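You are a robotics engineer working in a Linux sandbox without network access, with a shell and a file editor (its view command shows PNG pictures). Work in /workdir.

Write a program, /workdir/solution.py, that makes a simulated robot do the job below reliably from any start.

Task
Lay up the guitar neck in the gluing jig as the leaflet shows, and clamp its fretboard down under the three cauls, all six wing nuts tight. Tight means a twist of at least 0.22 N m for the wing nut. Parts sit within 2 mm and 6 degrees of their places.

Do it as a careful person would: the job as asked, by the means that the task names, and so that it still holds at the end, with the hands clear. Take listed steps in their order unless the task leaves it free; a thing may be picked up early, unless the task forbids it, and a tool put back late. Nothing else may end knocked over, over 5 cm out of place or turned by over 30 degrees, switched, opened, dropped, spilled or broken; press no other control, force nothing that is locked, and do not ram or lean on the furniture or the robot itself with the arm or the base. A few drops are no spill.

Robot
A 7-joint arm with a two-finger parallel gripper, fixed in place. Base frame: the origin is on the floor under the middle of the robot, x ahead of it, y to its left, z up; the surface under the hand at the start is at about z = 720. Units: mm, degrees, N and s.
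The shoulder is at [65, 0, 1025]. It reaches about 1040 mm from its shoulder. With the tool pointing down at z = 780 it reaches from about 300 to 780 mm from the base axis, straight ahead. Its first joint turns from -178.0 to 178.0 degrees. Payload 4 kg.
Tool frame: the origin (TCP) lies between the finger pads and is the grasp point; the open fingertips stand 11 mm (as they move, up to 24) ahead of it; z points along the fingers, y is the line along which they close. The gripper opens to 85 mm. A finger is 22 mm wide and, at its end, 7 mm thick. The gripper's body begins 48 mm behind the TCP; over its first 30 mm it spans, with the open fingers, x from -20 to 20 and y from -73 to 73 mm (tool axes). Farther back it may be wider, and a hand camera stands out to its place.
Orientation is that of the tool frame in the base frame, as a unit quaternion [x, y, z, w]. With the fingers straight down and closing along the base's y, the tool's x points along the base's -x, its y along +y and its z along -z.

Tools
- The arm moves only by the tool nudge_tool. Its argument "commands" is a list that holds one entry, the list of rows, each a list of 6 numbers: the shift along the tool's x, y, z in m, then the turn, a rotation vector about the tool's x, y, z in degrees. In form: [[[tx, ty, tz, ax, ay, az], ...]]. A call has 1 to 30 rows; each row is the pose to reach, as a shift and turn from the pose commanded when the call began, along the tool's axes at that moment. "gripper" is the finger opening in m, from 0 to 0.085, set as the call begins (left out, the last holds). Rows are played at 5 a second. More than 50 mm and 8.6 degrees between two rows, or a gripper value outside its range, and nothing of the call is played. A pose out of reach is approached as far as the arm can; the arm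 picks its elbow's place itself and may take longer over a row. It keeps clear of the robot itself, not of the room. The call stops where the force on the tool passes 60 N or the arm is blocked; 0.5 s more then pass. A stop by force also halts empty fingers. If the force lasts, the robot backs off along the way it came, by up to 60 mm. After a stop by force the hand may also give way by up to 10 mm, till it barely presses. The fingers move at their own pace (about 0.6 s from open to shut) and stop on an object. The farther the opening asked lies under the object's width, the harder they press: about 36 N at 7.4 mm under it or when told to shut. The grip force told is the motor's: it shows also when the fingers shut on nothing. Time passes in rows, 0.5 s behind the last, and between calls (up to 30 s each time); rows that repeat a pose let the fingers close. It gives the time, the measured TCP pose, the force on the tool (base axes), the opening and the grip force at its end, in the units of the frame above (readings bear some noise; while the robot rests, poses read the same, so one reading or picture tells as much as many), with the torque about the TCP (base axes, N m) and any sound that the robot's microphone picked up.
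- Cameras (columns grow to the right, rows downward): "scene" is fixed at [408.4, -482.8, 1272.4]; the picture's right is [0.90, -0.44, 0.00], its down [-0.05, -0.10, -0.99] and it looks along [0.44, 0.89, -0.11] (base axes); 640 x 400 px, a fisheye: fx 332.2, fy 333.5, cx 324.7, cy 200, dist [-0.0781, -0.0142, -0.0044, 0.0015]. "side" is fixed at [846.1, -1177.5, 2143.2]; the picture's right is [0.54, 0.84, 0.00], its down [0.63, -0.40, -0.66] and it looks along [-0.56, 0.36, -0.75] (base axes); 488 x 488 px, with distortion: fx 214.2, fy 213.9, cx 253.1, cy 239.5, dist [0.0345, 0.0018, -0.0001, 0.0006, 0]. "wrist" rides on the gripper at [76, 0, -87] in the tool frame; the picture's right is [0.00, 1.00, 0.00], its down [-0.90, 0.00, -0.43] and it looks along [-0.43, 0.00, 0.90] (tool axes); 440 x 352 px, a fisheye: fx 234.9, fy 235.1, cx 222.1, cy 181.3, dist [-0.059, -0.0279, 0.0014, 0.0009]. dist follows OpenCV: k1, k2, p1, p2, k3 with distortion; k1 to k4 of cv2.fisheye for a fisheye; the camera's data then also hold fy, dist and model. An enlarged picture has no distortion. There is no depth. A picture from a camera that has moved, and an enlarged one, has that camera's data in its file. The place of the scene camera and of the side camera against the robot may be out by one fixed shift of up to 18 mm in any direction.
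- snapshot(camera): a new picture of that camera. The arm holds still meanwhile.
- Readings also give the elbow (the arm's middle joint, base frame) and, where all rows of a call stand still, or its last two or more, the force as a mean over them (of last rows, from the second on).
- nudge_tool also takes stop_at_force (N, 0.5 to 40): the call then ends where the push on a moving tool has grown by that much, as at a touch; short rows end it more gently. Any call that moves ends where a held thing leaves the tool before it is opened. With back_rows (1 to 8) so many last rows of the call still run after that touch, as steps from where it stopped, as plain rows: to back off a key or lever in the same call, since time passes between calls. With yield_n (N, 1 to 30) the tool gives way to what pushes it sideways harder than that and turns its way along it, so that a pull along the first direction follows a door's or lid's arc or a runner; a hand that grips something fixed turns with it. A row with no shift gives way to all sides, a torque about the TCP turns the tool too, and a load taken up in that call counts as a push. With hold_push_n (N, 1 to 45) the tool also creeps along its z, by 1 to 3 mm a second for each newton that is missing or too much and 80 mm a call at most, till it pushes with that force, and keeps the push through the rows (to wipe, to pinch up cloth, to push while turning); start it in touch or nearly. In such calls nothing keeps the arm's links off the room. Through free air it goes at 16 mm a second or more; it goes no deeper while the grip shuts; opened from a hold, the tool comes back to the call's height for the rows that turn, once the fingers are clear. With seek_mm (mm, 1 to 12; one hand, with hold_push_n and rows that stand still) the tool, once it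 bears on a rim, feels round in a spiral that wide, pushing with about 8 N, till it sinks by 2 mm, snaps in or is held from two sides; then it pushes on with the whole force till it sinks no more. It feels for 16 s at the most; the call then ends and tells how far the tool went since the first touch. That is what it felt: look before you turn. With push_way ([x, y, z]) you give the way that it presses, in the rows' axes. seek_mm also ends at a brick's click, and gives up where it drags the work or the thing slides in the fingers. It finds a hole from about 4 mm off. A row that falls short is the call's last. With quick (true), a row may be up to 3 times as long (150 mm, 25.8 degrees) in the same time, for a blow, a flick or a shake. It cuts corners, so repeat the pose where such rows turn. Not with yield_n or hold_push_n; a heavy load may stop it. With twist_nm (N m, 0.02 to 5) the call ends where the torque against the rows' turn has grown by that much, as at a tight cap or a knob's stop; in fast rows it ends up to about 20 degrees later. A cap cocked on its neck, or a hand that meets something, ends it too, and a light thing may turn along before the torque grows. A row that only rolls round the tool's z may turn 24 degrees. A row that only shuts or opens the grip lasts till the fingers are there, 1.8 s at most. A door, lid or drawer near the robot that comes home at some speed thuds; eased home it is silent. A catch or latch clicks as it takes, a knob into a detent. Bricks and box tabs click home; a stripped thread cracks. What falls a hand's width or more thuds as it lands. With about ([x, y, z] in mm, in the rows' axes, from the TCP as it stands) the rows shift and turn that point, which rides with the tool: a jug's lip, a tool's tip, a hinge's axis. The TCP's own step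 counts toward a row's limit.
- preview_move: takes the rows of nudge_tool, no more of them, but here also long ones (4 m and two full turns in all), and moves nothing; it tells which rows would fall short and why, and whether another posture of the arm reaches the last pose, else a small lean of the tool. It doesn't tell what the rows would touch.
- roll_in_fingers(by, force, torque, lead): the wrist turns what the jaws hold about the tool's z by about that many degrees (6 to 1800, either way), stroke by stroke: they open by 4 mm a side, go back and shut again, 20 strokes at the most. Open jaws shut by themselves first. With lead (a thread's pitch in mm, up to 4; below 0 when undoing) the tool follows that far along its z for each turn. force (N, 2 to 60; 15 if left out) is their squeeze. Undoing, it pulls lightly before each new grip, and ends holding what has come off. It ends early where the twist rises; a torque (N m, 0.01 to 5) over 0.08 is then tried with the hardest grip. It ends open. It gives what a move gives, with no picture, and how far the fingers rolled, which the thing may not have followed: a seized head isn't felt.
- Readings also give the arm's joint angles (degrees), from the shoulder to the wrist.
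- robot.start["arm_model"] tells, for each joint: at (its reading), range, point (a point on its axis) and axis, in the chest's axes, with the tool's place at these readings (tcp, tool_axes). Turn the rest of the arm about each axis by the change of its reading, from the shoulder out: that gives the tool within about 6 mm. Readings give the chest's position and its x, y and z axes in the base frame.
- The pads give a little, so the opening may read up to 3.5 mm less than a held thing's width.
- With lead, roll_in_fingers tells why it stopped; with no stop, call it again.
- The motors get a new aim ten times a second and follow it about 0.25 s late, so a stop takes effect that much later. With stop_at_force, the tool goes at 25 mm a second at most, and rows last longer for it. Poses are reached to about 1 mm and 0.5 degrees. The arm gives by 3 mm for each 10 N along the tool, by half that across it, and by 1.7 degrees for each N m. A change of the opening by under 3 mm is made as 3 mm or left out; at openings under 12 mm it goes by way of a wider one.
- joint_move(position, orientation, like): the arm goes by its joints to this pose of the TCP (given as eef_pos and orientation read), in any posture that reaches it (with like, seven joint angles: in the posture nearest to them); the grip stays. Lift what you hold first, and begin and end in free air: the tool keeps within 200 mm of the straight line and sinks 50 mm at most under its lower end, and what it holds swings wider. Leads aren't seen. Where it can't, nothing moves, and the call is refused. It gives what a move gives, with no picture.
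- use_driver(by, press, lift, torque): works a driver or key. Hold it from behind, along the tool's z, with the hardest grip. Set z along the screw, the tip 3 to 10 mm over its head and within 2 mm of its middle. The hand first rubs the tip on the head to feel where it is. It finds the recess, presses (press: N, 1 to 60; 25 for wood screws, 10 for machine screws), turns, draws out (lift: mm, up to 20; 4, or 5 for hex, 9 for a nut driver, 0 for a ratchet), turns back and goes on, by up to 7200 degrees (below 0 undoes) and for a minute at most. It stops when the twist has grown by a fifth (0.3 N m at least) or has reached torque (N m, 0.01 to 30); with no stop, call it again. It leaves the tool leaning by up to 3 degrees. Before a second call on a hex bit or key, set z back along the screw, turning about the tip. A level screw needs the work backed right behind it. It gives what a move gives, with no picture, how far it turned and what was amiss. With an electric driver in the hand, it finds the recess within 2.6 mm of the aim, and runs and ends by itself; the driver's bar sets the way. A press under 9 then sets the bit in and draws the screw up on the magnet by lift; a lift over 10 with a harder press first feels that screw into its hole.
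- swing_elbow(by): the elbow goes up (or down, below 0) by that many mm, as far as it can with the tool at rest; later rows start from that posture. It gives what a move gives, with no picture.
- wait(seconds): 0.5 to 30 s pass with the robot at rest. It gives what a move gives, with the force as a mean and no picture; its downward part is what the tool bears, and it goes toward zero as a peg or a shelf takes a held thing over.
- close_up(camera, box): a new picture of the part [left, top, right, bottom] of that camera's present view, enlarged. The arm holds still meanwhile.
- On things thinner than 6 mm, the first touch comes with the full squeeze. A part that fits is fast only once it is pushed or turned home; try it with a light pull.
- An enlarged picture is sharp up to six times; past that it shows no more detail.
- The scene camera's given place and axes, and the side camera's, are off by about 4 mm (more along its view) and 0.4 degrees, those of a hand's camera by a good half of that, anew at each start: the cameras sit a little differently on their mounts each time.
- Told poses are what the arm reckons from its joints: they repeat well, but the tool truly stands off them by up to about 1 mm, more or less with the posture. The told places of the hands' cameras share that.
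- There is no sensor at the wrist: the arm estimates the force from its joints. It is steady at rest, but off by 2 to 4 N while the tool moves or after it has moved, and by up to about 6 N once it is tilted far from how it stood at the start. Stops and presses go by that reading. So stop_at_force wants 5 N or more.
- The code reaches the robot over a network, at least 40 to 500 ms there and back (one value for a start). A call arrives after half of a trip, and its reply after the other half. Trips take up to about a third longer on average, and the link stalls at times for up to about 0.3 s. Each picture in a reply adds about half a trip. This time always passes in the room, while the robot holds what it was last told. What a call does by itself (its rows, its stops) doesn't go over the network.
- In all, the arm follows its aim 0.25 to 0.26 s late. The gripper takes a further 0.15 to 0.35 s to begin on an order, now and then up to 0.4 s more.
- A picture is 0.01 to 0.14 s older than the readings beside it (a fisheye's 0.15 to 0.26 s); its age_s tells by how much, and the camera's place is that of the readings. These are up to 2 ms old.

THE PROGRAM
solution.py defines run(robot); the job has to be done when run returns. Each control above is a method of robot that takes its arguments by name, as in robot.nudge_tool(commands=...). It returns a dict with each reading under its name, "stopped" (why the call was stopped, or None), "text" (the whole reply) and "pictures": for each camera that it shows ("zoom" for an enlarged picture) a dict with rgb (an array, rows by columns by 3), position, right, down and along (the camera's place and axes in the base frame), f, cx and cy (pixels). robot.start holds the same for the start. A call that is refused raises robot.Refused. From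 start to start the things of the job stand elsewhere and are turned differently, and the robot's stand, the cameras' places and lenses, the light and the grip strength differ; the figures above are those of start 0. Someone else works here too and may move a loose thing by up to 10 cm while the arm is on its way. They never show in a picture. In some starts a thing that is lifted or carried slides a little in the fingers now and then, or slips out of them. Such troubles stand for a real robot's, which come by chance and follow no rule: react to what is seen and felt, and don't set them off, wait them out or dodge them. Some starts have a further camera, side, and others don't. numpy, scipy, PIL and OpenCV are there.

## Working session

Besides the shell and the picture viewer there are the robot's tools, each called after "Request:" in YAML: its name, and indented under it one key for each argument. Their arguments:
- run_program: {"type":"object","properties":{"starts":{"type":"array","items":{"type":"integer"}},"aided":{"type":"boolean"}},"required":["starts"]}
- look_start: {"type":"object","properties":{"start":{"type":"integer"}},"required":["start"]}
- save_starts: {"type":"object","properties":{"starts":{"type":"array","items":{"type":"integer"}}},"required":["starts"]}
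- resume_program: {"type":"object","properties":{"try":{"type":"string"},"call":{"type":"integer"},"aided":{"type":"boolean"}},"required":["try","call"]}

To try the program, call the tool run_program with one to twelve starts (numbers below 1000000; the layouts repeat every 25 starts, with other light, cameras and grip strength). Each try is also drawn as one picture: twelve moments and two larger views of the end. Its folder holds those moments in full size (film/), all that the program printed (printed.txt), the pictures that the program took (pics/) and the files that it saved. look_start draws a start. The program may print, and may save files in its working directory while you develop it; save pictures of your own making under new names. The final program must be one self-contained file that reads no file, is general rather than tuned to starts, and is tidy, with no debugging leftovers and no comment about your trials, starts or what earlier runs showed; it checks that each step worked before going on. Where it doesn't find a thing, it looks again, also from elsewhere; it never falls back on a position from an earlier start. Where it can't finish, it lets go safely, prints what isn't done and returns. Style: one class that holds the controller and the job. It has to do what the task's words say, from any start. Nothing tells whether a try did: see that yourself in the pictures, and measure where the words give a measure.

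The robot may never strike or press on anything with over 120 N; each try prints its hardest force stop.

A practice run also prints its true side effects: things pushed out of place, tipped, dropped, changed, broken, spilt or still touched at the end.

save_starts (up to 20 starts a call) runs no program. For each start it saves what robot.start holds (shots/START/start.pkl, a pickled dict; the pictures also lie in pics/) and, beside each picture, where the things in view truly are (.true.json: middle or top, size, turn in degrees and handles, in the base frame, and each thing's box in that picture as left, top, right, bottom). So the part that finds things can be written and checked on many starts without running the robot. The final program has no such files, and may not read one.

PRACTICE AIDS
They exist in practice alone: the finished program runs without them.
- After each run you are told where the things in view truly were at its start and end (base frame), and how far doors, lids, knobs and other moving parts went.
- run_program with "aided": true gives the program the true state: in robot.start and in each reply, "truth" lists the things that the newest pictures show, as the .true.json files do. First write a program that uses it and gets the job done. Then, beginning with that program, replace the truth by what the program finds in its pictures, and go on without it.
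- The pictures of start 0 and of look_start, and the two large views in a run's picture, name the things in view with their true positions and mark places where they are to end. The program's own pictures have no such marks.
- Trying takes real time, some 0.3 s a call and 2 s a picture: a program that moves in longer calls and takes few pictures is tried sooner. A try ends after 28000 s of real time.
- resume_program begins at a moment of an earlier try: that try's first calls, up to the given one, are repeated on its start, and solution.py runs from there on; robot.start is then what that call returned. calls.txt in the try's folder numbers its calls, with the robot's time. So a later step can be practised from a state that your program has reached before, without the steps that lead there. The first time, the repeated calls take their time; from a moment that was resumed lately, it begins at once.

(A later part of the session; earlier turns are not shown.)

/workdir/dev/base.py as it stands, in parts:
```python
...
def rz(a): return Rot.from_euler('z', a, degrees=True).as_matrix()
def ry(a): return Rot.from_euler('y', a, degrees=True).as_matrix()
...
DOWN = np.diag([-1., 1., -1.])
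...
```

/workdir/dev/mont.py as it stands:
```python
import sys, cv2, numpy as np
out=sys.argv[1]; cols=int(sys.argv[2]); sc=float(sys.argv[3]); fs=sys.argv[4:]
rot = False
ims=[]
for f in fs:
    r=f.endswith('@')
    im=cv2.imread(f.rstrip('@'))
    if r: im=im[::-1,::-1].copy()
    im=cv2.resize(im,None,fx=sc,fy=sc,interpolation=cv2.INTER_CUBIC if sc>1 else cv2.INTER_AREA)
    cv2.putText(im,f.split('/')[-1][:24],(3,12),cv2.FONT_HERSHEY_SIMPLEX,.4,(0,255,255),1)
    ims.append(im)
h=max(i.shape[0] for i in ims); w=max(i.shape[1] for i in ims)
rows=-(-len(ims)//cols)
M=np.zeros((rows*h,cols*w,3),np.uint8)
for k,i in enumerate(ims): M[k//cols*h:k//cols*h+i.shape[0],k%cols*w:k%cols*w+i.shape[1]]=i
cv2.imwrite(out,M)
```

View /workdir/pics/m.png

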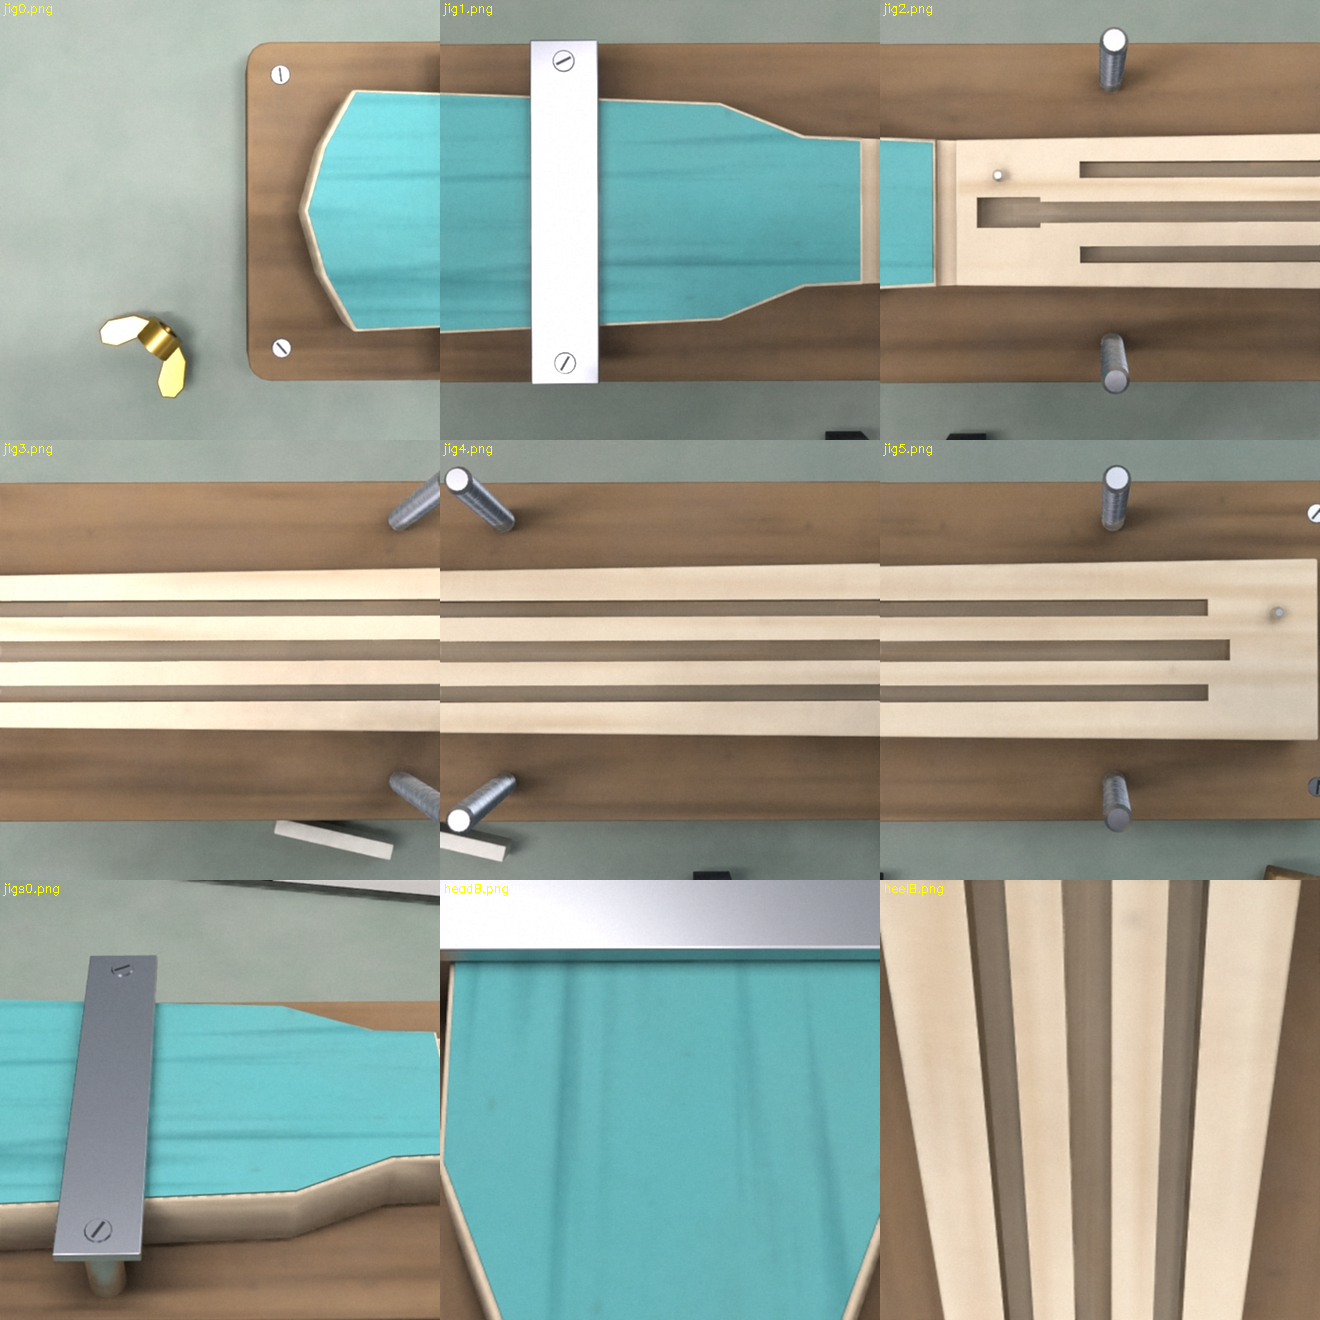

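View /workdir/pics/m2.png

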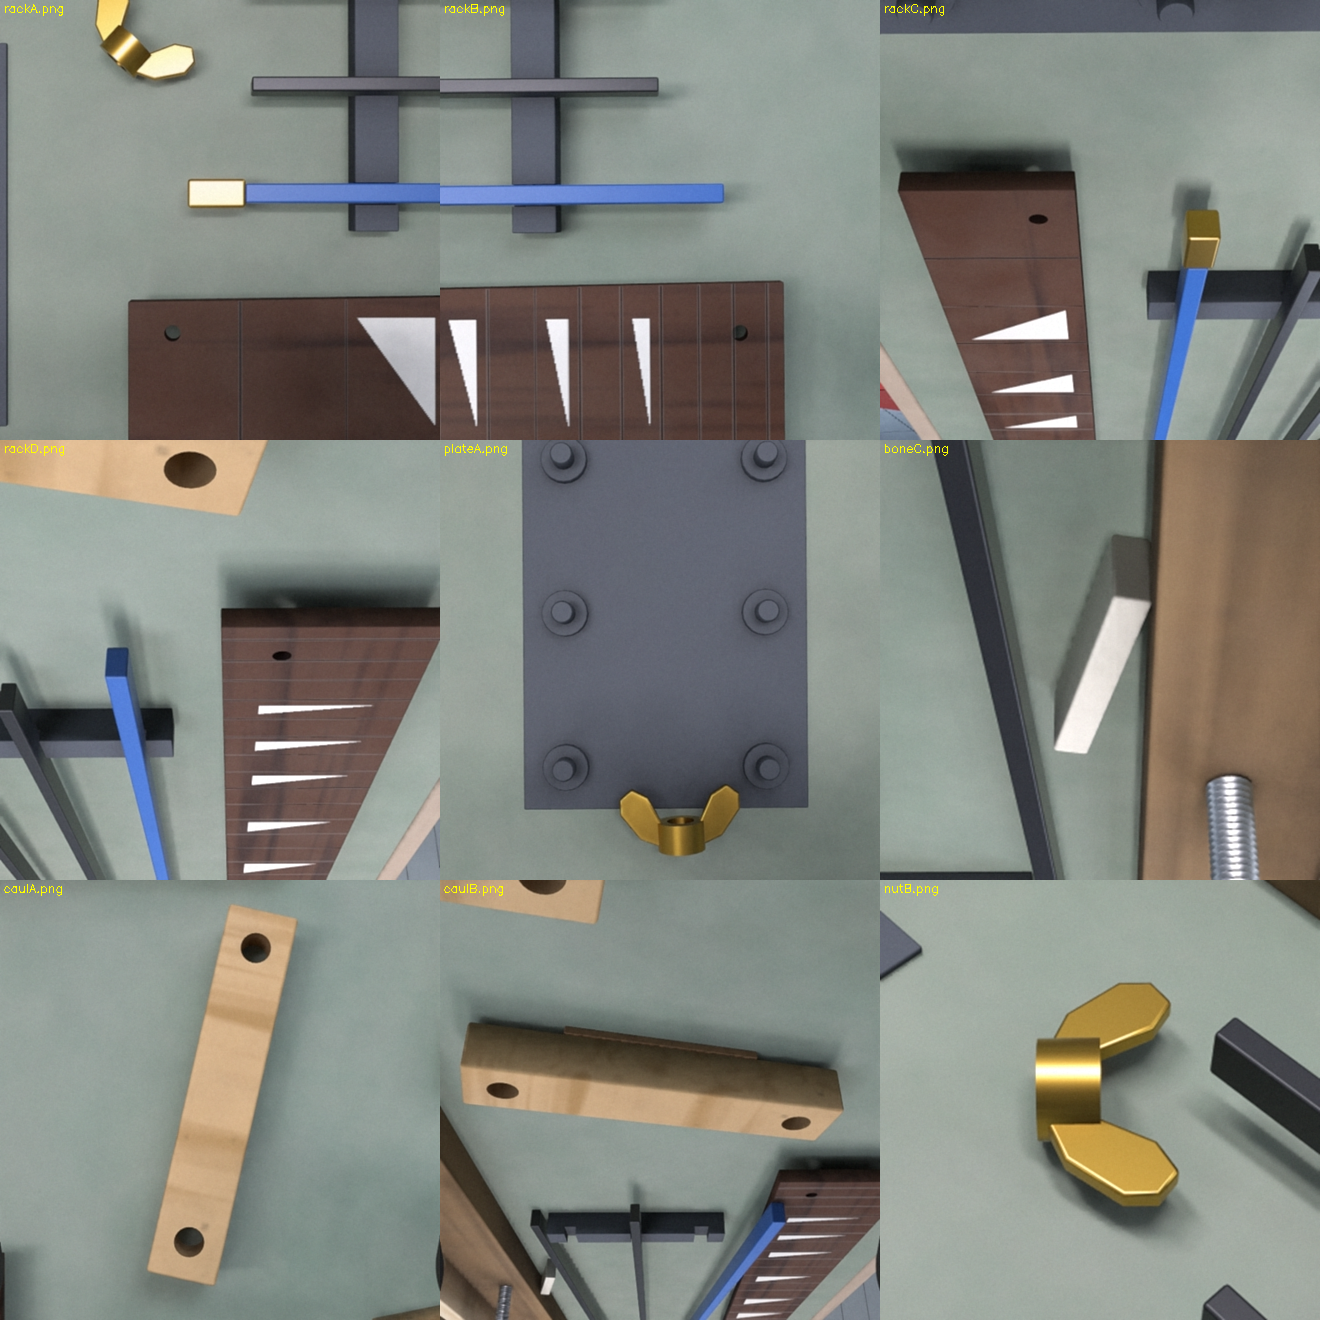

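```bash
cd /workdir/scan; python3 ../dev/mont.py ../pics/m.png 3 1 nutA.png nutC.png nutD.png leaf0.png leaf1.png leaf2.png leaf3.png headA.png heelA.png
```

```text
(no output)
```

View /workdir/pics/m.png

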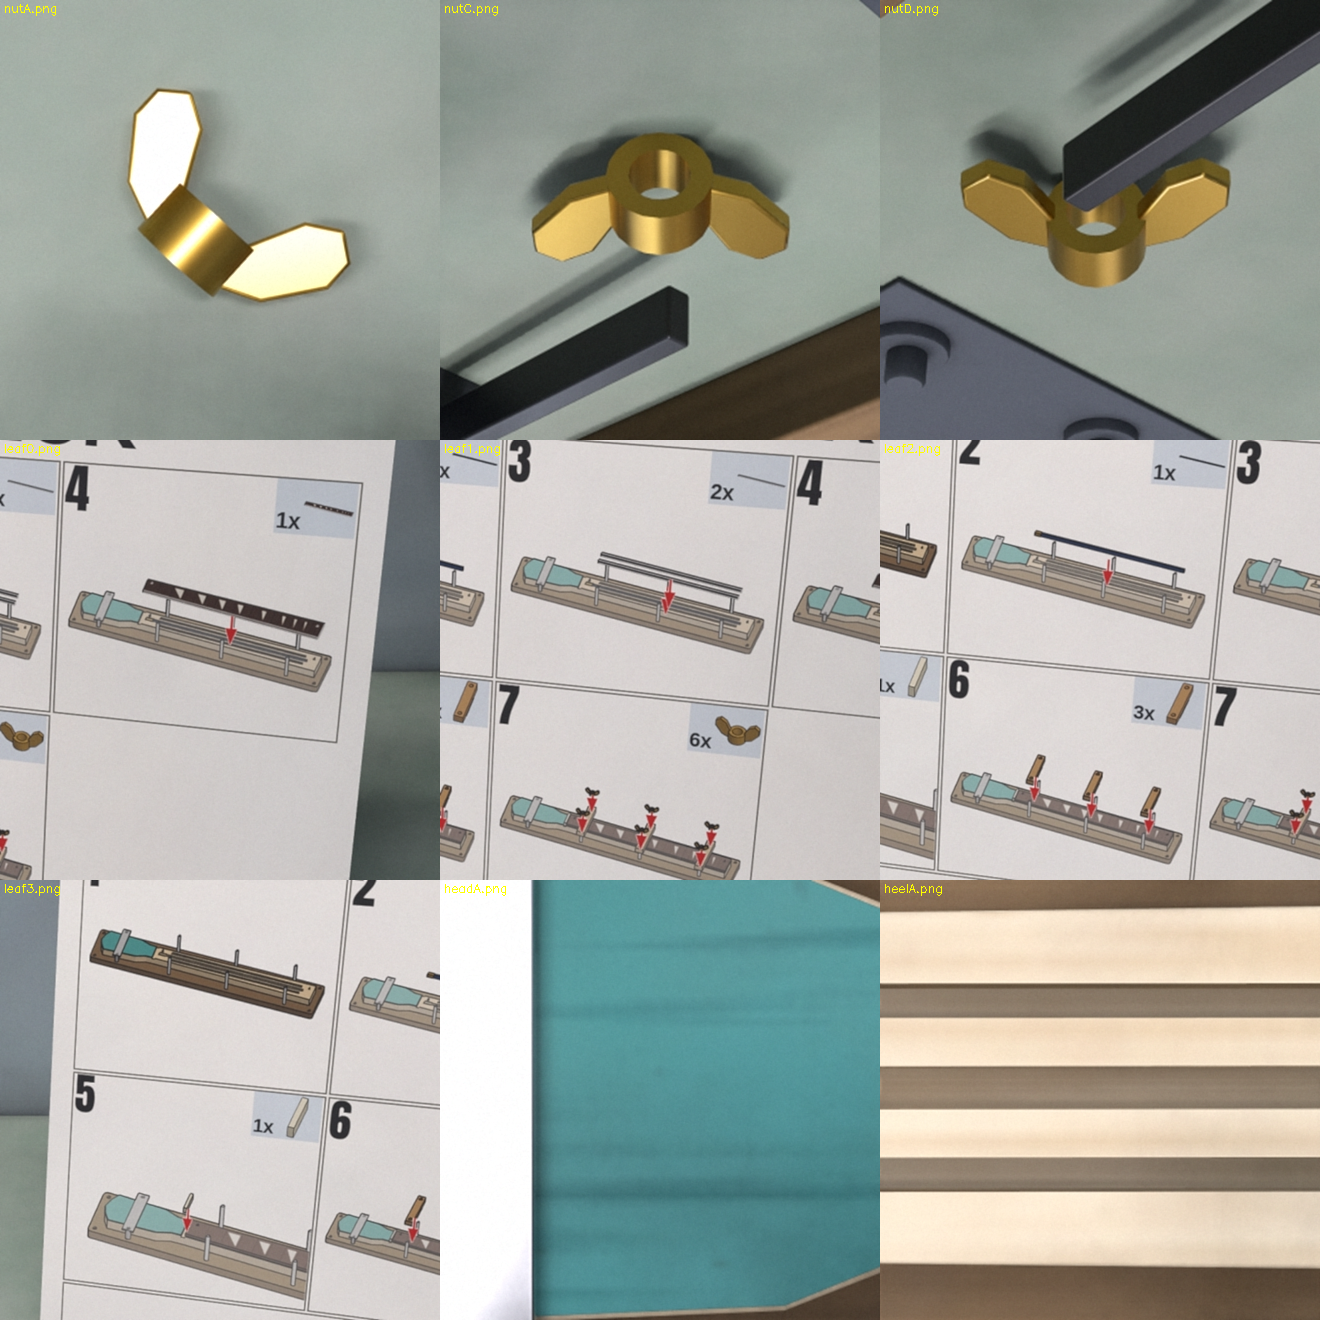

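```bash
cd /workdir; cat > dev/geo.py <<'EOF'
import pickle, numpy as np, cv2
def load(n, d='runs/005_start8'): return pickle.load(open(f'{d}/{n}.pkl','rb'))
def ray(z,u,v):
    d = z['right']*(u-z['cx'])/z['f'] + z['down']*(v-z['cy'])/z['f'] + z['along']; return d/np.linalg.norm(d)
def onz(z,u,v,h):
    d=ray(z,u,v); return z['position']+d*(h-z['position'][2])/d[2]
def proj(z,P):
    q=np.asarray(P,float)-z['position']; w=q@z['along']
    return np.stack([z['cx']+z['f']*(q@z['right'])/w, z['cy']+z['f']*(q@z['down'])/w],-1)
def tri(obs):
    A=np.zeros((3,3)); b=np.zeros(3)
    for z,u,v in obs:
        d=ray(z,u,v); M=np.eye(3)-np.outer(d,d); A+=M; b+=M@z['position']
    P=np.linalg.solve(A,b); return np.round(P,2), [np.round(proj(z,P)-[u,v],1) for z,u,v in obs]
def crossings(z,p0,p1,thr=6):
    n=int(np.hypot(p1[0]-p0[0],p1[1]-p0[1])*4); t=np.linspace(0,1,n)
    us=p0[0]+t*(p1[0]-p0[0]); vs=p0[1]+t*(p1[1]-p0[1])
    im=cv2.GaussianBlur(z['rgb'].astype(np.float32),(0,0),.7)
    s=cv2.remap(im,us[None].astype(np.float32),vs[None].astype(np.float32),cv2.INTER_CUBIC)[0]
    g=np.linalg.norm(s[4:]-s[:-4],axis=1)
    return [(us[i+2],vs[i+2],g[i]) for i in range(3,len(g)-3) if g[i]>thr and g[i]==g[i-3:i+4].max()]
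EOF
python3 - <<'EOF'
import sys; sys.path.insert(0,'dev')
from geo import *
J=[load(f'jig{i}') for i in range(6)]; S=load('jigs0')
print('stud far top', tri([(J[4],18,39.5),(J[3],452,39.5)]))
print('slot edge', tri([(J[1],421,141),(J[2],54,142)]))
print('strap screw', tri([(J[1],124,363),(S,98,350)]), tri([(J[1],123.5,61),(S,122,90)]))
print('head corner', tri([(J[1],281,319),(S,297,310)]), tri([(J[1],365,286),(S,392,277)]))
print('stud base', tri([(J[3],399,82),(J[4],65,82)]),tri([(J[3],400,341),(J[4],66,341)]))
for z,name,p0,p1,h in [(J[2],'across pocket',(130,20),(130,420),756),(J[2],'across',(400,20),(400,420),756),(J[5],'across',(150,20),(150,420),756),(J[5],'across heel',(370,20),(370,420),756),(J[2],'along mid',(20,212),(430,212),756),(J[2],'along strip',(20,169),(430,169),756),(J[5],'along mid',(200,210),(439,210),756),(J[5],'along strip',(200,253),(439,253),756)]:
    print(name,[(tuple(np.round(onz(z,u,v,h)[:2],1).tolist()),int(g)) for u,v,g in crossings(z,p0,p1,15)])
EOF
```

```text
stud far top (array([689.14,  54.69, 797.99]), [array([ 0., -0.]), array([ 0., -0.])])
slot edge (array([665.05, 283.34, 760.28]), [array([ 0. , -0.3]), array([0. , 0.3])])
strap screw (array([592.85, 380.18, 764.17]), [array([ 0.2, -0. ]), array([-0.2, -0. ])]) (array([690.34, 380.45, 764.1 ]), [array([-0.1,  0. ]), array([0.2, 0. ])])
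head corner (array([606.7 , 329.08, 761.38]), [array([0.7, 0. ]), array([-0.8,  0. ])]) (array([617.51, 302.08, 761.31]), [array([-0.7, -0. ]), array([ 0.8, -0.1])])
stud base (array([688.75,  54.53, 736.14]), [array([ 0. , -0.1]), array([ 0., -0.])]) (array([595.59,  54.16, 736.45]), [array([-0. , -0.1]), array([-0. ,  0.1])])
across pocket [((698.5, 259.0), 28), ((666.6, 259.0), 92), ((647.4, 259.0), 80), ((637.1, 259.0), 84), ((617.8, 259.0), 87), ((585.6, 259.0), 27)]
across [((699.0, 169.1), 29), ((668.2, 169.0), 91), ((659.6, 169.0), 114), ((658.7, 169.0), 37), ((654.1, 169.0), 79), ((646.1, 169.0), 77), ((639.2, 169.0), 76), ((631.3, 169.0), 73), ((625.7, 169.0), 83), ((617.1, 169.0), 74), ((585.9, 169.0), 17)]
across [((698.6, -87.5), 25), ((671.3, -87.5), 89), ((659.3, -87.5), 95), ((658.5, -87.5), 21), ((653.6, -87.5), 68), ((645.8, -87.5), 75), ((638.8, -87.5), 76), ((630.9, -87.4), 72), ((625.3, -87.4), 92), ((613.3, -87.4), 78), ((585.5, -87.4), 23)]
across heel [((699.0, -160.8), 22), ((672.6, -160.8), 87), ((612.7, -160.8), 80), ((586.2, -160.8), 18)]
along mid [((642.3, 284.7), 43), ((642.3, 284.0), 52), ((642.3, 283.0), 18), ((642.3, 282.0), 18), ((642.3, 277.0), 28), ((642.3, 270.1), 114)]
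along strip [((656.6, 284.8), 47), ((656.6, 284.0), 73), ((656.6, 283.2), 31), ((656.6, 282.2), 20), ((656.6, 277.0), 35), ((656.6, 236.0), 107)]
along mid [((642.4, -153.9), 86), ((642.4, -183.2), 82)]
along strip [((628.1, -146.7), 86), ((628.1, -183.2), 82)]
```

```bash
cd /workdir; python3 - <<'EOF'
import sys; sys.path.insert(0,'dev')
from geo import *
from scipy.optimize import least_squares
J=[load(f'jig{i}') for i in range(6)]; S=load('jigs0')
def toJ(P): return (round(54.6-P[1],2), round(P[0]-642.3,2))
def circ(z,u,v,r,h,thr=8):
    pts=[]
    for a in np.radians(np.arange(0,360,10)):
        c=crossings(z,(u+(r-3.5)*np.cos(a),v+(r-3.5)*np.sin(a)),(u+(r+3.5)*np.cos(a),v+(r+3.5)*np.sin(a)),thr)
        if c: b=max(c,key=lambda t:t[2]); pts.append(onz(z,b[0],b[1],h)[:2])
    pts=np.array(pts); c0=onz(z,u,v,h)[:2]
    s=least_squares(lambda p:np.linalg.norm(pts-p[:2],axis=1)-p[2],[*c0,3],loss='cauchy',f_scale=.1)
    return toJ(s.x), round(s.x[2],2), len(pts)
for k,u,v in [(2,234,40),(2,236,380),(4,18,39.5),(4,18.5,381),(5,237,38),(5,238,378)]: print('stud',k,circ(J[k],u,v,10.5,798))
print('pin',circ(J[2],118,175,4.5,764),circ(J[5],399,172,4.5,764))
print('screws',circ(J[0],281,75,9,736.5),circ(J[0],282,348,9,736.5))
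def line(z,name,p0,p1,h,thr=15): print(name,[(toJ(onz(z,u,v,h)),int(g)) for u,v,g in crossings(z,p0,p1,thr)].__repr__().replace('np.float64',''))
line(J[2],'pocket',(130,100),(130,320),760)
for k in (2,3,4,5): line(J[k],'across',(300,100),(300,320),760)
line(J[5],'across',(400,100),(400,320),760)
line(J[2],'mid',(20,212),(430,212),760);line(J[2],'pocket end',(120,199),(200,199),760);line(J[2],'strip',(20,169),(430,169),760);line(J[5],'mid',(200,210),(439,210),760);line(J[5],'strip',(200,253),(439,253),760)
line(J[0],'base',(200,130),(300,130),736); line(J[3],'base',(100,10),(100,430),736)
line(J[1],'strap',(50,210),(200,210),764)
for p in [(305,211),(322,148),(355,92)]: print('head',toJ(onz(J[0],*p,761)))
for p in [(281,104),(365,136),(421,141)]: print('head',toJ(onz(J[1],*p,761)))
A=load('rackA');B=load('rackB');P=load('plateA')
print('--rack')
line(A,'rod along',(150,194),(300,194),737);line(B,'rod along',(200,194),(400,194),737)
line(A,'brass across',(215,160),(215,230),737);line(A,'rod across',(300,40),(300,230),737);line(B,'rod across',(180,40),(180,230),737)
line(A,'strip along',(200,86),(300,86),737);line(B,'strip along',(150,86),(300,86),737)
line(A,'fb along',(80,370),(300,370),734);line(B,'fb along',(200,370),(400,370),734)
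line(A,'fb edge',(140,270),(140,320),734);line(B,'fb edge',(330,260),(330,320),734)
print('fb holes',circ(A,172.5,332.5,7.5,734),circ(B,300,332,7.5,734))
line(A,'rail',(320,140),(420,140),731);line(B,'rail',(40,140),(160,140),731);line(A,'rail end',(375,210),(375,260),731)
line(P,'plate',(40,100),(420,100),722,8);line(P,'plate',(130,340),(130,400),722,8)
for p in [(124,173),(325,172),(126,326),(326,325),(124,20)]: print('peg',circ(P,*p,23,724,3))
C=load('caulA'); print('caul',circ(C,255.5,68,15,739),circ(C,189,362,15,739))
EOF
```

```text
stud 2 ((np.float64(-170.58), np.float64(47.28)), np.float64(3.04), 36)
stud 2 ((np.float64(-170.13), np.float64(-47.14)), np.float64(3.01), 36)
stud 4 ((np.float64(-0.47), np.float64(46.95)), np.float64(3.03), 36)
stud 4 ((np.float64(-0.07), np.float64(-47.48)), np.float64(3.05), 36)
stud 5 ((np.float64(169.97), np.float64(47.31)), np.float64(3.04), 36)
stud 5 ((np.float64(170.36), np.float64(-47.2)), np.float64(3.01), 29)
pin ((np.float64(-207.5), np.float64(11.9)), np.float64(1.13), 36) ((np.float64(223.01), np.float64(12.3)), np.float64(1.07), 36)
screws ((np.float64(-393.41), np.float64(49.2)), np.float64(3.25), 36) ((np.float64(-392.95), np.float64(-49.1)), np.float64(3.23), 36)
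pocket [(((-203.89), (23.92)), 92), (((-203.89), (4.97)), 82), (((-203.9), (-5.12)), 84), (((-203.9), (-24.08)), 87)]
across [(((-148.17), (24.91)), 99), (((-148.17), (16.87)), 113), (((-148.17), (16.05)), 40), (((-148.17), (11.38)), 75), (((-148.17), (3.67)), 74), (((-148.16), (-3.31)), 61), (((-148.16), (-11.02)), 68), (((-148.16), (-16.52)), 85), (((-148.16), (-24.56)), 87)]
across [(((-38.1), (26.29)), 88), (((-38.09), (16.77)), 111), (((-38.09), (15.87)), 36), (((-38.09), (11.36)), 75), (((-38.08), (3.48)), 86), (((-38.08), (-3.42)), 82), (((-38.07), (-11.13)), 81), (((-38.07), (-15.73)), 16), (((-38.07), (-16.55)), 99), (((-38.07), (-26.08)), 78)]
across [(((82.03), (27.82)), 87), (((82.03), (16.75)), 101), (((82.03), (15.93)), 31), (((82.03), (11.33)), 74), (((82.03), (3.54)), 89), (((82.04), (-3.35)), 82), (((82.04), (-11.15)), 71), (((82.04), (-16.57)), 83), (((82.04), (-27.57)), 84)]
across [(((191.61), (29.4)), 92), (((191.62), (16.85)), 96), (((191.62), (15.94)), 19), (((191.62), (11.35)), 63), (((191.62), (3.55)), 74), (((191.62), (-3.26)), 73), (((191.62), (-11.06)), 78), (((191.63), (-16.56)), 94), (((191.63), (-28.96)), 79)]
across [(((224.4), (29.97)), 80), (((224.41), (14.38)), 27), (((224.41), (13.56)), 23), (((224.41), (11.51)), 26), (((224.44), (-29.29)), 82)]
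mid [(((-229.21), (-0.07)), 43), (((-228.48), (-0.07)), 52), (((-227.57), (-0.07)), 18), (((-226.59), (-0.07)), 18), (((-221.59), (-0.07)), 28), (((-214.86), (-0.07)), 114)]
pocket end [(((-194.1), (4.19)), 73)]
strip [(((-229.29), (14.02)), 47), (((-228.55), (14.02)), 73), (((-227.73), (14.02)), 31), (((-226.75), (14.02)), 20), (((-221.66), (14.02)), 35), (((-181.24), (14.02)), 107)]
mid [(((207.82), (0.06)), 86), (((236.64), (0.06)), 82)]
strip [(((200.77), (-14.04)), 86), (((236.65), (-14.04)), 82)]
base [(((-405.99), (29.23)), 52), (((-405.09), (29.23)), 46)]
base [(((-107.53), (60.89)), 38), (((-107.53), (27.85)), 100), (((-107.53), (18.31)), 117), (((-107.53), (17.41)), 43), (((-107.53), (12.37)), 84), (((-107.53), (3.81)), 83), (((-107.53), (-3.76)), 86), (((-107.53), (-12.22)), 73), (((-107.54), (-17.36)), 15), (((-107.54), (-18.26)), 105), (((-107.54), (-27.72)), 98), (((-107.54), (-61.26)), 22)]
strap [(((-336.29), (-0.05)), 95), (((-314.93), (-0.04)), 105)]
head (np.float64(-387.18), np.float64(-0.2))
head (np.float64(-381.63), np.float64(20.37))
head (np.float64(-370.86), np.float64(38.65))
head (np.float64(-274.72), np.float64(34.66))
head (np.float64(-247.25), np.float64(24.22))
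head (np.float64(-228.93), np.float64(22.59))
--rack
rod along [(((-285.56), (-164.77)), 33), (((-284.86), (-164.77)), 102), (((-268.19), (-164.71)), 115), (((-267.26), (-164.71)), 67)]
rod along [(((134.6), (-164.59)), 26), (((135.14), (-164.59)), 27)]
brass across [(((-276.85), (-159.88)), 42), (((-276.84), (-160.58)), 105), (((-276.82), (-168.05)), 106), (((-276.82), (-168.98)), 30), (((-276.81), (-171.78)), 17)]
rod across [(((-250.62), (-127.95)), 57), (((-250.62), (-128.65)), 39), (((-250.61), (-132.14)), 60), (((-250.59), (-137.65)), 18), (((-250.52), (-161.07)), 35), (((-250.52), (-161.77)), 39), (((-250.5), (-166.73)), 44), (((-250.49), (-170.14)), 19)]
rod across [(((103.16), (-128.06)), 61), (((103.16), (-128.76)), 23), (((103.15), (-132.18)), 49), (((103.14), (-132.87)), 15), (((103.14), (-134.27)), 28), (((103.04), (-161.28)), 35), (((103.04), (-161.9)), 24), (((103.02), (-166.94)), 49), (((103.02), (-167.56)), 27)]
strip along [(((-265.91), (-131.24)), 58), (((-265.13), (-131.24)), 58)]
strip along [(((114.34), (-131.03)), 22), (((115.04), (-131.04)), 57)]
fb along [(((-304.12), (-219.97)), 46)]
fb along [(((111.92), (-219.71)), 112), (((115.31), (-219.73)), 21), (((115.86), (-219.73)), 15), (((138.05), (-219.81)), 20), (((138.68), (-219.81)), 16), (((149.06), (-219.85)), 16), (((154.18), (-219.87)), 37)]
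fb edge [(((-300.29), (-197.72)), 72), (((-300.29), (-198.51)), 22)]
fb edge [(((149.9), (-191.59)), 56)]
fb holes ((np.float64(-290.07), np.float64(-207.76)), np.float64(2.14), 31) ((np.float64(140.29), np.float64(-208.02)), np.float64(2.5), 36)
rail [(((-234.64), (-147.15)), 55), (((-232.4), (-147.14)), 38), (((-218.44), (-147.1)), 24)]
rail [(((67.93), (-146.89)), 31), (((81.91), (-146.94)), 41), (((83.67), (-146.95)), 36)]
rail end [(((-225.9), (-177.9)), 25)]
plate [(((-438.66), (-153.27)), 44), (((-346.34), (-153.52)), 47)]
plate [(((-423.24), (-234.03)), 17), (((-423.24), (-234.68)), 9), (((-423.25), (-240.71)), 39)]
peg ((np.float64(-424.71), np.float64(-177.13)), np.float64(7.03), 36)
peg ((np.float64(-360.14), np.float64(-176.85)), np.float64(7.03), 36)
peg ((np.float64(-424.48), np.float64(-226.79)), np.float64(7.05), 36)
peg ((np.float64(-359.92), np.float64(-226.51)), np.float64(7.04), 36)
peg ((np.float64(-424.66), np.float64(-128.09)), np.float64(7.3), 35)
caul ((np.float64(236.03), np.float64(-95.07)), np.float64(4.64), 36) ((np.float64(215.61), np.float64(-186.48)), np.float64(4.65), 36)
```

```bash
cd /workdir; cat >> dev/base.py <<'EOF'

def unit(az): return np.array([np.cos(np.radians(az)), np.sin(np.radians(az)), 0.])
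def pose_R(az, lean=0): return rz(az+180) @ DOWN @ ry(lean)   # camera on side az, fingers lean toward az
def tip(g): return 11 + np.sqrt(57.15**2-(g/2-4.9)**2) - 43.04
class X:
    def __init__(s, robot):
        s.r = robot; s.take(robot.start); s.t0 = time.time()
    def take(s, o):
        s.o = o; s.p = np.array(o['eef_pos'], float); s.R = Rot.from_quat(o['orientation']).as_matrix(); return o
    def say(s, tag):
        o = s.o; print(f"[{tag}] t={o['clock']} rt={time.time()-s.t0:.0f} p={o['eef_pos']} F={o['wrist_force']} T={o['ft_torque']} gap={o['finger_gap']} gf={o['grip_force']} q={np.round(o['joint angles']).astype(int).tolist()} stop={o['stopped']}", [l for l in o['text'].split('\n') if l.split(':')[0] not in ('clock','eef_pos','orientation','wrist_force','ft_torque','finger_gap','grip_force','joint angles','elbow','chest position','chest axes') and not l.startswith('joints allow') and not l.startswith('truth')])
    def go(s, p, R=None, step=45, turn=8, hold=0, tag='go', **kw):
        p = np.array(p, float); R = s.R if R is None else R
        while True:
            d = s.R.T @ (p - s.p); w = Rot.from_matrix(s.R.T @ R).as_rotvec(degrees=True)
            n = max(1, int(np.ceil(max(np.linalg.norm(d)/step, np.linalg.norm(w)/turn))))
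            m = min(n, 30 - hold)
            rows = [list(d*k/n/1000) + list(w*k/n) for k in range(1, m+1)]
            if m == n: rows += [rows[-1]]*hold
            o = s.take(s.r.nudge_tool(commands=[rows], **kw)); s.say(tag)
            if o['stopped'] or m == n: return o
    def rel(s, d=(0,0,0), w=(0,0,0), n=1, hold=0, tag='rel', **kw):
        d=np.array(d,float); w=np.array(w,float)
        rows = [list(d*k/n/1000) + list(w*k/n) for k in range(1, n+1)]; rows += [rows[-1]]*hold
        o = s.take(s.r.nudge_tool(commands=[rows], **kw)); s.say(tag); return o
    def grip(s, g): return s.rel(gripper=g/1000, tag='grip')
    def roll(s, a, **kw): return s.rel(w=(0,0,a), n=int(np.ceil(abs(a)/23.9)), tag='roll', **kw)
    def zoom(s, name, P=None, w=80, cam='wrist', c=None):
        if c is None:
            q = s.R.T @ (np.array(P)-s.p) - [76,0,-87]; v = np.array([q[1], -.903*q[0]-.43*q[2], -.43*q[0]+.903*q[2]])
            th = np.arctan2(np.hypot(v[0],v[1]), v[2]); r = 235*th*(1-.059*th**2-.028*th**4)/max(np.hypot(v[0],v[1]),1e-6); c = (222+v[0]*r, 181+v[1]*r)
        o = s.r.close_up(camera=cam, box=[int(c[0]-w/2), int(c[1]-w/2), int(c[0]+w/2), int(c[1]+w/2)])
        z = o['pictures']['zoom']; z['tcp']=s.o['eef_pos']; z['quat']=s.o['orientation']; z['truth']=o.get('truth')
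        pickle.dump(z, open(f'{name}.pkl','wb')); return z
    def near(s, z, name, P):
        t = z['truth']; t = t['things'] if isinstance(t, dict) else t
        b = min([x for x in t if x['name']==name], key=lambda x: np.linalg.norm(np.array(x['centre'])-P)); print('truth', b); return b
EOF
cat dev/base.py > solution.py; cat >> solution.py <<'EOF'
def run(robot):
    x = X(robot)
    x.roll(-140); 
    x.go([430,590,800], pose_R(50))
    for g in (85,50,38,14,0):
        x.grip(g)
        x.go([430,590,720+tip(g)+4], pose_R(50))
        x.rel((0,0,10), n=10, stop_at_force=6, tag=f'touch {g}')
        x.take(robot.wait(seconds=.5)); x.say('wait')
        x.rel((0,0,-25))
    for d,w in [((.2,0,0),(0,0,0)),((.2,0,0),(0,0,0)),((-.2,0,0),(0,0,0)),((0,.2,0),(0,0,0)),((0,-.2,0),(0,0,0)),((0,0,0),(0,0,.05)),((0,0,0),(0,0,-.05)),((0,0,0),(0,0,0))]:
        x.rel(d,w); o=robot.snapshot(camera='wrist'); z=o['pictures']['wrist']; print(z['position'],z['right'],z['along'],o['orientation'])
    N = np.array([516,562,727.3]); az=-107; a=unit(az)
    x.go([480,570,850], pose_R(50), gripper=.052)
    x.roll(157 if (Rot.from_matrix(x.R.T@pose_R(az)).as_rotvec()[2]>0) else -157)
    R = pose_R(az, -30); zt = R[:,2]
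    G = N + a*4   # middle of the wing tips
    T = G - zt*(tip(38)-7) ; low = (T + zt*tip(38))[2] - 11*np.sin(np.radians(30)); T[2] += 721-low; print(T, low)
    x.go(T - zt*60, R); x.zoom('n0', N)
    x.go(T, R, step=10, stop_at_force=8); x.zoom('n1', N)
    x.grip(30); x.zoom('n2', N)
    loc = x.R.T @ (N - x.p); base = x.R.T @ (N - a*10 - x.p); print('loc', loc, base)
    x.go(x.p+[0,0,100]); z=x.zoom('n3', x.p+x.R@loc); x.near(z,'wing nut',x.p)
    x.go([450,580,860], pose_R(az)); x.roll(-157 if x.o['joint angles'][6]>0 else 157)
    R = pose_R(50, 60); S = np.array([440,590,720.])
    T = S - R@base; print('T',T)
    x.go(T+[0,0,60], R); z=x.zoom('n4', x.p+x.R@loc); x.near(z,'wing nut',x.p)
    x.go(T+[0,0,5], R); x.go(T+[0,0,-3], R, step=1, stop_at_force=5); z=x.zoom('n5', x.p+x.R@loc); x.near(z,'wing nut',x.p)
    robot.snapshot(camera='scene')
    x.grip(55); x.go(x.p - x.R[:,2]*15+[0,0,60]); z=x.zoom('n6', S+[0,0,10]); x.near(z,'wing nut',x.p)
    x.go(S+[0,0,70], pose_R(50)); z=x.zoom('n7', S+[0,0,10]); x.near(z,'wing nut',x.p)
EOF
```

```text
(no output)
```

Request:
run_program:
  starts: [8]
  aided: true

```text
start 8: the program crashed; ended at 44 s after 29 calls; force stops 0; side effects: none; picture: runs/006_start8/film.png
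truly, at the start (base frame, mm): truss rod middle [477.0, 130.0, 733.0], turned -90.0 degrees; carbon strip middle [511.0, 130.0, 733.0], turned -90.0 degrees; carbon strip middle [545.0, 130.0, 733.0], turned -90.0 degrees; slotted fretboard middle [421.0, 130.0, 731.0], turned -90.0 degrees; bone nut middle [572.0, 78.0, 726.0], turned 167.0 degrees; cork-faced caul middle [500.0, -170.0, 729.0], turned 77.0 degrees; cork-faced caul middle [426.0, -280.0, 729.0], turned -169.0 degrees; cork-faced caul middle [568.0, -270.0, 729.0], turned 78.0 degrees; wing nut middle [527.0, 357.0, 727.0], turned 47.0 degrees; wing nut middle [398.0, 443.0, 727.0], turned 93.0 degrees; wing nut middle [574.0, 593.0, 727.0], turned -78.0 degrees; wing nut middle [516.0, 562.0, 727.0], turned -17.0 degrees; wing nut middle [353.0, 374.0, 727.0], turned 93.0 degrees; wing nut middle [590.0, 496.0, 727.0], turned -132.0 degrees
truly, at the end (base frame, mm): truss rod middle [477.0, 130.0, 733.0], turned -90.0 degrees; carbon strip middle [511.0, 130.0, 733.0], turned -90.0 degrees; carbon strip middle [545.0, 130.0, 733.0], turned -90.0 degrees; slotted fretboard middle [421.0, 130.0, 731.0], turned -90.0 degrees; bone nut middle [572.0, 78.0, 726.0], turned 167.0 degrees; cork-faced caul middle [500.0, -170.0, 729.0], turned 77.0 degrees; cork-faced caul middle [426.0, -280.0, 729.0], turned -169.0 degrees; cork-faced caul middle [568.0, -270.0, 729.0], turned 78.0 degrees; wing nut middle [527.0, 357.0, 727.0], turned 47.0 degrees; wing nut middle [353.0, 374.0, 727.0], turned 93.0 degrees
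ort by 24.0 mm and 7.0 degrees)']
[touch 14] t=32.0 rt=36 p=[432.8, 144.6, 1026.2] F=[0.2, 0.0, 0.3] T=[0.08, 0.03, -0.03] gap=14.1 gf=0.0 q=[-18, 68, -121, 94, 64, 116, 175] stop=None []
[wait] t=33.4 rt=38 p=[432.8, 144.7, 1026.4] F=[0.2, 0.0, 0.2] T=[0.09, 0.03, -0.01] gap=14.1 gf=0.0 q=[-18, 68, -121, 94, 64, 116, 175] stop=None ['mean force: [0.3, 0.07, 0.2]']
[rel] t=34.4 rt=39 p=[431.5, 144.7, 1042.9] F=[2.1, 0.6, 0.3] T=[-0.01, 0.33, 0.01] gap=14.1 gf=0.0 q=[-18, 66, -122, 92, 63, 117, 176] stop=None ['out of reach, approached as far as the arm can: row 1 (row 1: joint 6, 7 at its end (1 is at the shoulder); short by 9.0 mm and 0.0 degrees)']
[grip] t=35.9 rt=41 p=[431.6, 144.6, 1042.5] F=[2.2, 0.6, 0.5] T=[0.0, 0.35, 0.0] gap=0.0 gf=27.9 q=[-18, 66, -122, 92, 63, 117, 176] stop=None ['mean force: [2.08, 0.69, 0.5]']
[go] t=37.0 rt=42 p=[430.2, 148.4, 1039.9] F=[1.2, -0.8, 0.0] T=[0.34, 0.15, 0.05] gap=0.0 gf=27.5 q=[-17, 67, -122, 92, 63, 118, 175] stop=None ['out of reach, approached as far as the arm can: row 1 (row 1: joint 6, 7 at its end (1 is at the shoulder); short by 24.0 mm and 7.0 degrees)']
[touch 0] t=39.9 rt=47 p=[430.4, 148.6, 1029.7] F=[0.4, 0.2, -0.6] T=[-0.05, -0.08, 0.03] gap=0.0 gf=27.4 q=[-18, 67, -121, 94, 64, 117, 175] stop=None []
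[wait] t=41.2 rt=48 p=[430.4, 148.6, 1029.9] F=[0.4, 0.3, -0.7] T=[-0.05, -0.08, 0.03] gap=0.0 gf=27.6 q=[-18, 67, -121, 94, 64, 117, 175] stop=None ['mean force: [0.35, 0.29, -0.63]']
[rel] t=42.3 rt=50 p=[429.3, 148.4, 1046.0] F=[1.3, -0.4, -0.9] T=[0.01, -0.04, -0.15] gap=0.0 gf=27.5 q=[-17, 66, -122, 92, 63, 118, 175] stop=None ['out of reach, approached as far as the arm can: row 1 (row 1: joint 6, 7 at its end (1 is at the shoulder); short by 9.0 mm and 0.0 degrees)']
[rel] t=43.4 rt=52 p=[429.4, 148.5, 1045.6] F=[1.4, -0.6, -1.0] T=[0.03, -0.03, -0.16] gap=0.0 gf=27.9 q=[-17, 66, -122, 92, 63, 118, 175] stop=None []
Traceback (most recent call last):
  File "solution.py", line 118, in run
    x.rel(d,w); o=robot.snapshot(camera='wrist'); z=o['pictures']['wrist']; print(z['position'],z['right'],z['along'],o['orientation'])
                                                                                                                      ~^^^^^^^^^^^^^^^
KeyError: 'orientation'
```

```bash
cd /workdir; sed -i "s/x.roll(-140); /x.roll(140)/; s/,o\['orientation'\])$/,x.o['orientation'])/; s/x.roll(-157 if x.o\['joint angles'\]\[6\]>0 else 157)/x.roll(157 if x.o['joint angles'][6]>0 else -157)/" solution.py; grep -n "roll(" solution.py
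```

```text
96:    def roll(s, a, **kw): return s.rel(w=(0,0,a), n=int(np.ceil(abs(a)/23.9)), tag='roll', **kw)
109:    x.roll(140)
121:    x.roll(157 if (Rot.from_matrix(x.R.T@pose_R(az)).as_rotvec()[2]>0) else -157)
130:    x.go([450,580,860], pose_R(az)); x.roll(157 if x.o['joint angles'][6]>0 else -157)
```

Request:
run_program:
  starts: [8]
  aided: true

```text
start 8: the program ran to its end; ended at 101 s after 66 calls; force stops 0; side effects: none; picture: runs/007_start8/film.png
truly, at the start (base frame, mm): truss rod middle [477.0, 130.0, 733.0], turned -90.0 degrees; carbon strip middle [511.0, 130.0, 733.0], turned -90.0 degrees; carbon strip middle [545.0, 130.0, 733.0], turned -90.0 degrees; slotted fretboard middle [421.0, 130.0, 731.0], turned -90.0 degrees; bone nut middle [572.0, 78.0, 726.0], turned 167.0 degrees; cork-faced caul middle [500.0, -170.0, 729.0], turned 77.0 degrees; cork-faced caul middle [426.0, -280.0, 729.0], turned -169.0 degrees; cork-faced caul middle [568.0, -270.0, 729.0], turned 78.0 degrees; wing nut middle [527.0, 357.0, 727.0], turned 47.0 degrees; wing nut middle [398.0, 443.0, 727.0], turned 93.0 degrees; wing nut middle [574.0, 593.0, 727.0], turned -78.0 degrees; wing nut middle [516.0, 562.0, 727.0], turned -17.0 degrees; wing nut middle [353.0, 374.0, 727.0], turned 93.0 degrees; wing nut middle [590.0, 496.0, 727.0], turned -132.0 degrees
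truly, at the end (base frame, mm): truss rod middle [477.0, 130.0, 733.0], turned -90.0 degrees; carbon strip middle [511.0, 130.0, 733.0], turned -90.0 degrees; carbon strip middle [545.0, 130.0, 733.0], turned -90.0 degrees; slotted fretboard middle [421.0, 130.0, 731.0], turned -90.0 degrees; bone nut middle [572.0, 78.0, 726.0], turned 167.0 degrees; cork-faced caul middle [500.0, -170.0, 729.0], turned 77.0 degrees; cork-faced caul middle [426.0, -280.0, 729.0], turned -169.0 degrees; cork-faced caul middle [568.0, -270.0, 729.0], turned 78.0 degrees; wing nut middle [527.0, 357.0, 727.0], turned 47.0 degrees; wing nut middle [398.0, 443.0, 727.0], turned 93.0 degrees; wing nut middle [574.0, 593.0, 727.0], turned -78.0 degrees; wing nut middle [439.0, 591.0, 730.0], turned 140.0 degrees; wing nut middle [590.0, 496.0, 727.0], turned -132.0 degrees; safety goggles middle [734.0, 855.0, 987.0], turned -90.0 degrees
1.64853412  0.67422566 22.52593516] [-10.31491051   0.69276406  27.51528148]
[go] t=75.0 rt=85 p=[511.5, 550.0, 846.0] F=[1.4, 1.0, -1.6] T=[0.14, 0.14, 0.12] gap=38.1 gf=29.2 q=[66, 54, 41, 78, -70, 48, -106] stop=None []
truth {'name': 'wing nut', 'centre': [516.0, 563.0, 828.0], 'size': [38.0, 15.0, 20.0], 'yaw': -17.0, 'tilt': 90, 'foot_top_z': [821.0, 836.0]}
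[go] t=77.5 rt=90 p=[451.8, 579.8, 859.4] F=[0.9, -0.6, -1.1] T=[0.24, 0.13, -0.05] gap=38.1 gf=29.3 q=[67, 70, 56, 29, -51, 92, -150] stop=None []
[roll] t=80.9 rt=96 p=[451.4, 580.0, 859.8] F=[0.8, 0.3, -1.2] T=[0.04, -0.07, 0.0] gap=38.1 gf=29.6 q=[49, 70, -38, 27, 35, 88, -15] stop=None []
T [427.46751755 576.14211857 742.69061528]
[go] t=85.8 rt=104 p=[427.5, 576.0, 801.8] F=[3.1, -0.4, -2.4] T=[0.24, 0.12, 0.36] gap=38.1 gf=29.1 q=[100, 75, 61, 112, 18, -48, -72] stop=None []
truth {'name': 'wing nut', 'centre': [439.0, 590.0, 789.0], 'size': [38.0, 15.0, 20.0], 'yaw': 140.0, 'tilt': 1, 'foot_top_z': [779.0, 799.0]}
[go] t=88.5 rt=109 p=[427.2, 576.9, 748.3] F=[2.7, -0.7, -2.9] T=[0.41, -0.12, 0.39] gap=38.1 gf=29.0 q=[100, 83, 59, 110, 10, -50, -72] stop=None []
[go] t=91.5 rt=113 p=[427.3, 576.0, 742.5] F=[2.1, -0.9, -1.0] T=[0.12, 0.1, 0.27] gap=38.1 gf=28.6 q=[100, 83, 58, 110, 10, -50, -71] stop=stopped in row 9: the force on the tool changed by as much as was asked; the commanded pose now lies on the row's line, as far along as the tool got ["stopped in row 9: the force on the tool changed by as much as was asked; the commanded pose now lies on the row's line, as far along as the tool got"]
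truth {'name': 'wing nut', 'centre': [439.0, 591.0, 730.0], 'size': [38.0, 15.0, 20.0], 'yaw': 140.0, 'tilt': 0, 'foot_top_z': [720.0, 740.0]}
[grip] t=94.3 rt=119 p=[427.3, 576.0, 742.4] F=[2.2, -0.8, -2.0] T=[0.11, 0.12, 0.26] gap=54.8 gf=0.1 q=[100, 83, 58, 110, 10, -50, -71] stop=None ['mean force: [2.21, -0.78, -1.99]']
[go] t=95.6 rt=120 p=[419.2, 566.0, 810.3] F=[3.1, -1.3, -3.8] T=[0.59, -0.07, 0.32] gap=54.8 gf=0.1 q=[101, 73, 61, 115, 18, -50, -71] stop=None []
truth {'name': 'wing nut', 'centre': [439.0, 591.0, 730.0], 'size': [38.0, 15.0, 20.0], 'yaw': 140.0, 'tilt': 0, 'foot_top_z': [720.0, 740.0]}
[go] t=100.3 rt=126 p=[439.1, 590.1, 788.9] F=[0.0, 0.1, -1.2] T=[-0.06, -0.07, -0.02] gap=54.8 gf=0.1 q=[49, 74, -38, 32, 37, 80, -18] stop=None []
truth {'name': 'wing nut', 'centre': [439.0, 591.0, 730.0], 'size': [38.0, 15.0, 20.0], 'yaw': 140.0, 'tilt': 0, 'foot_top_z': [720.0, 740.0]}
```

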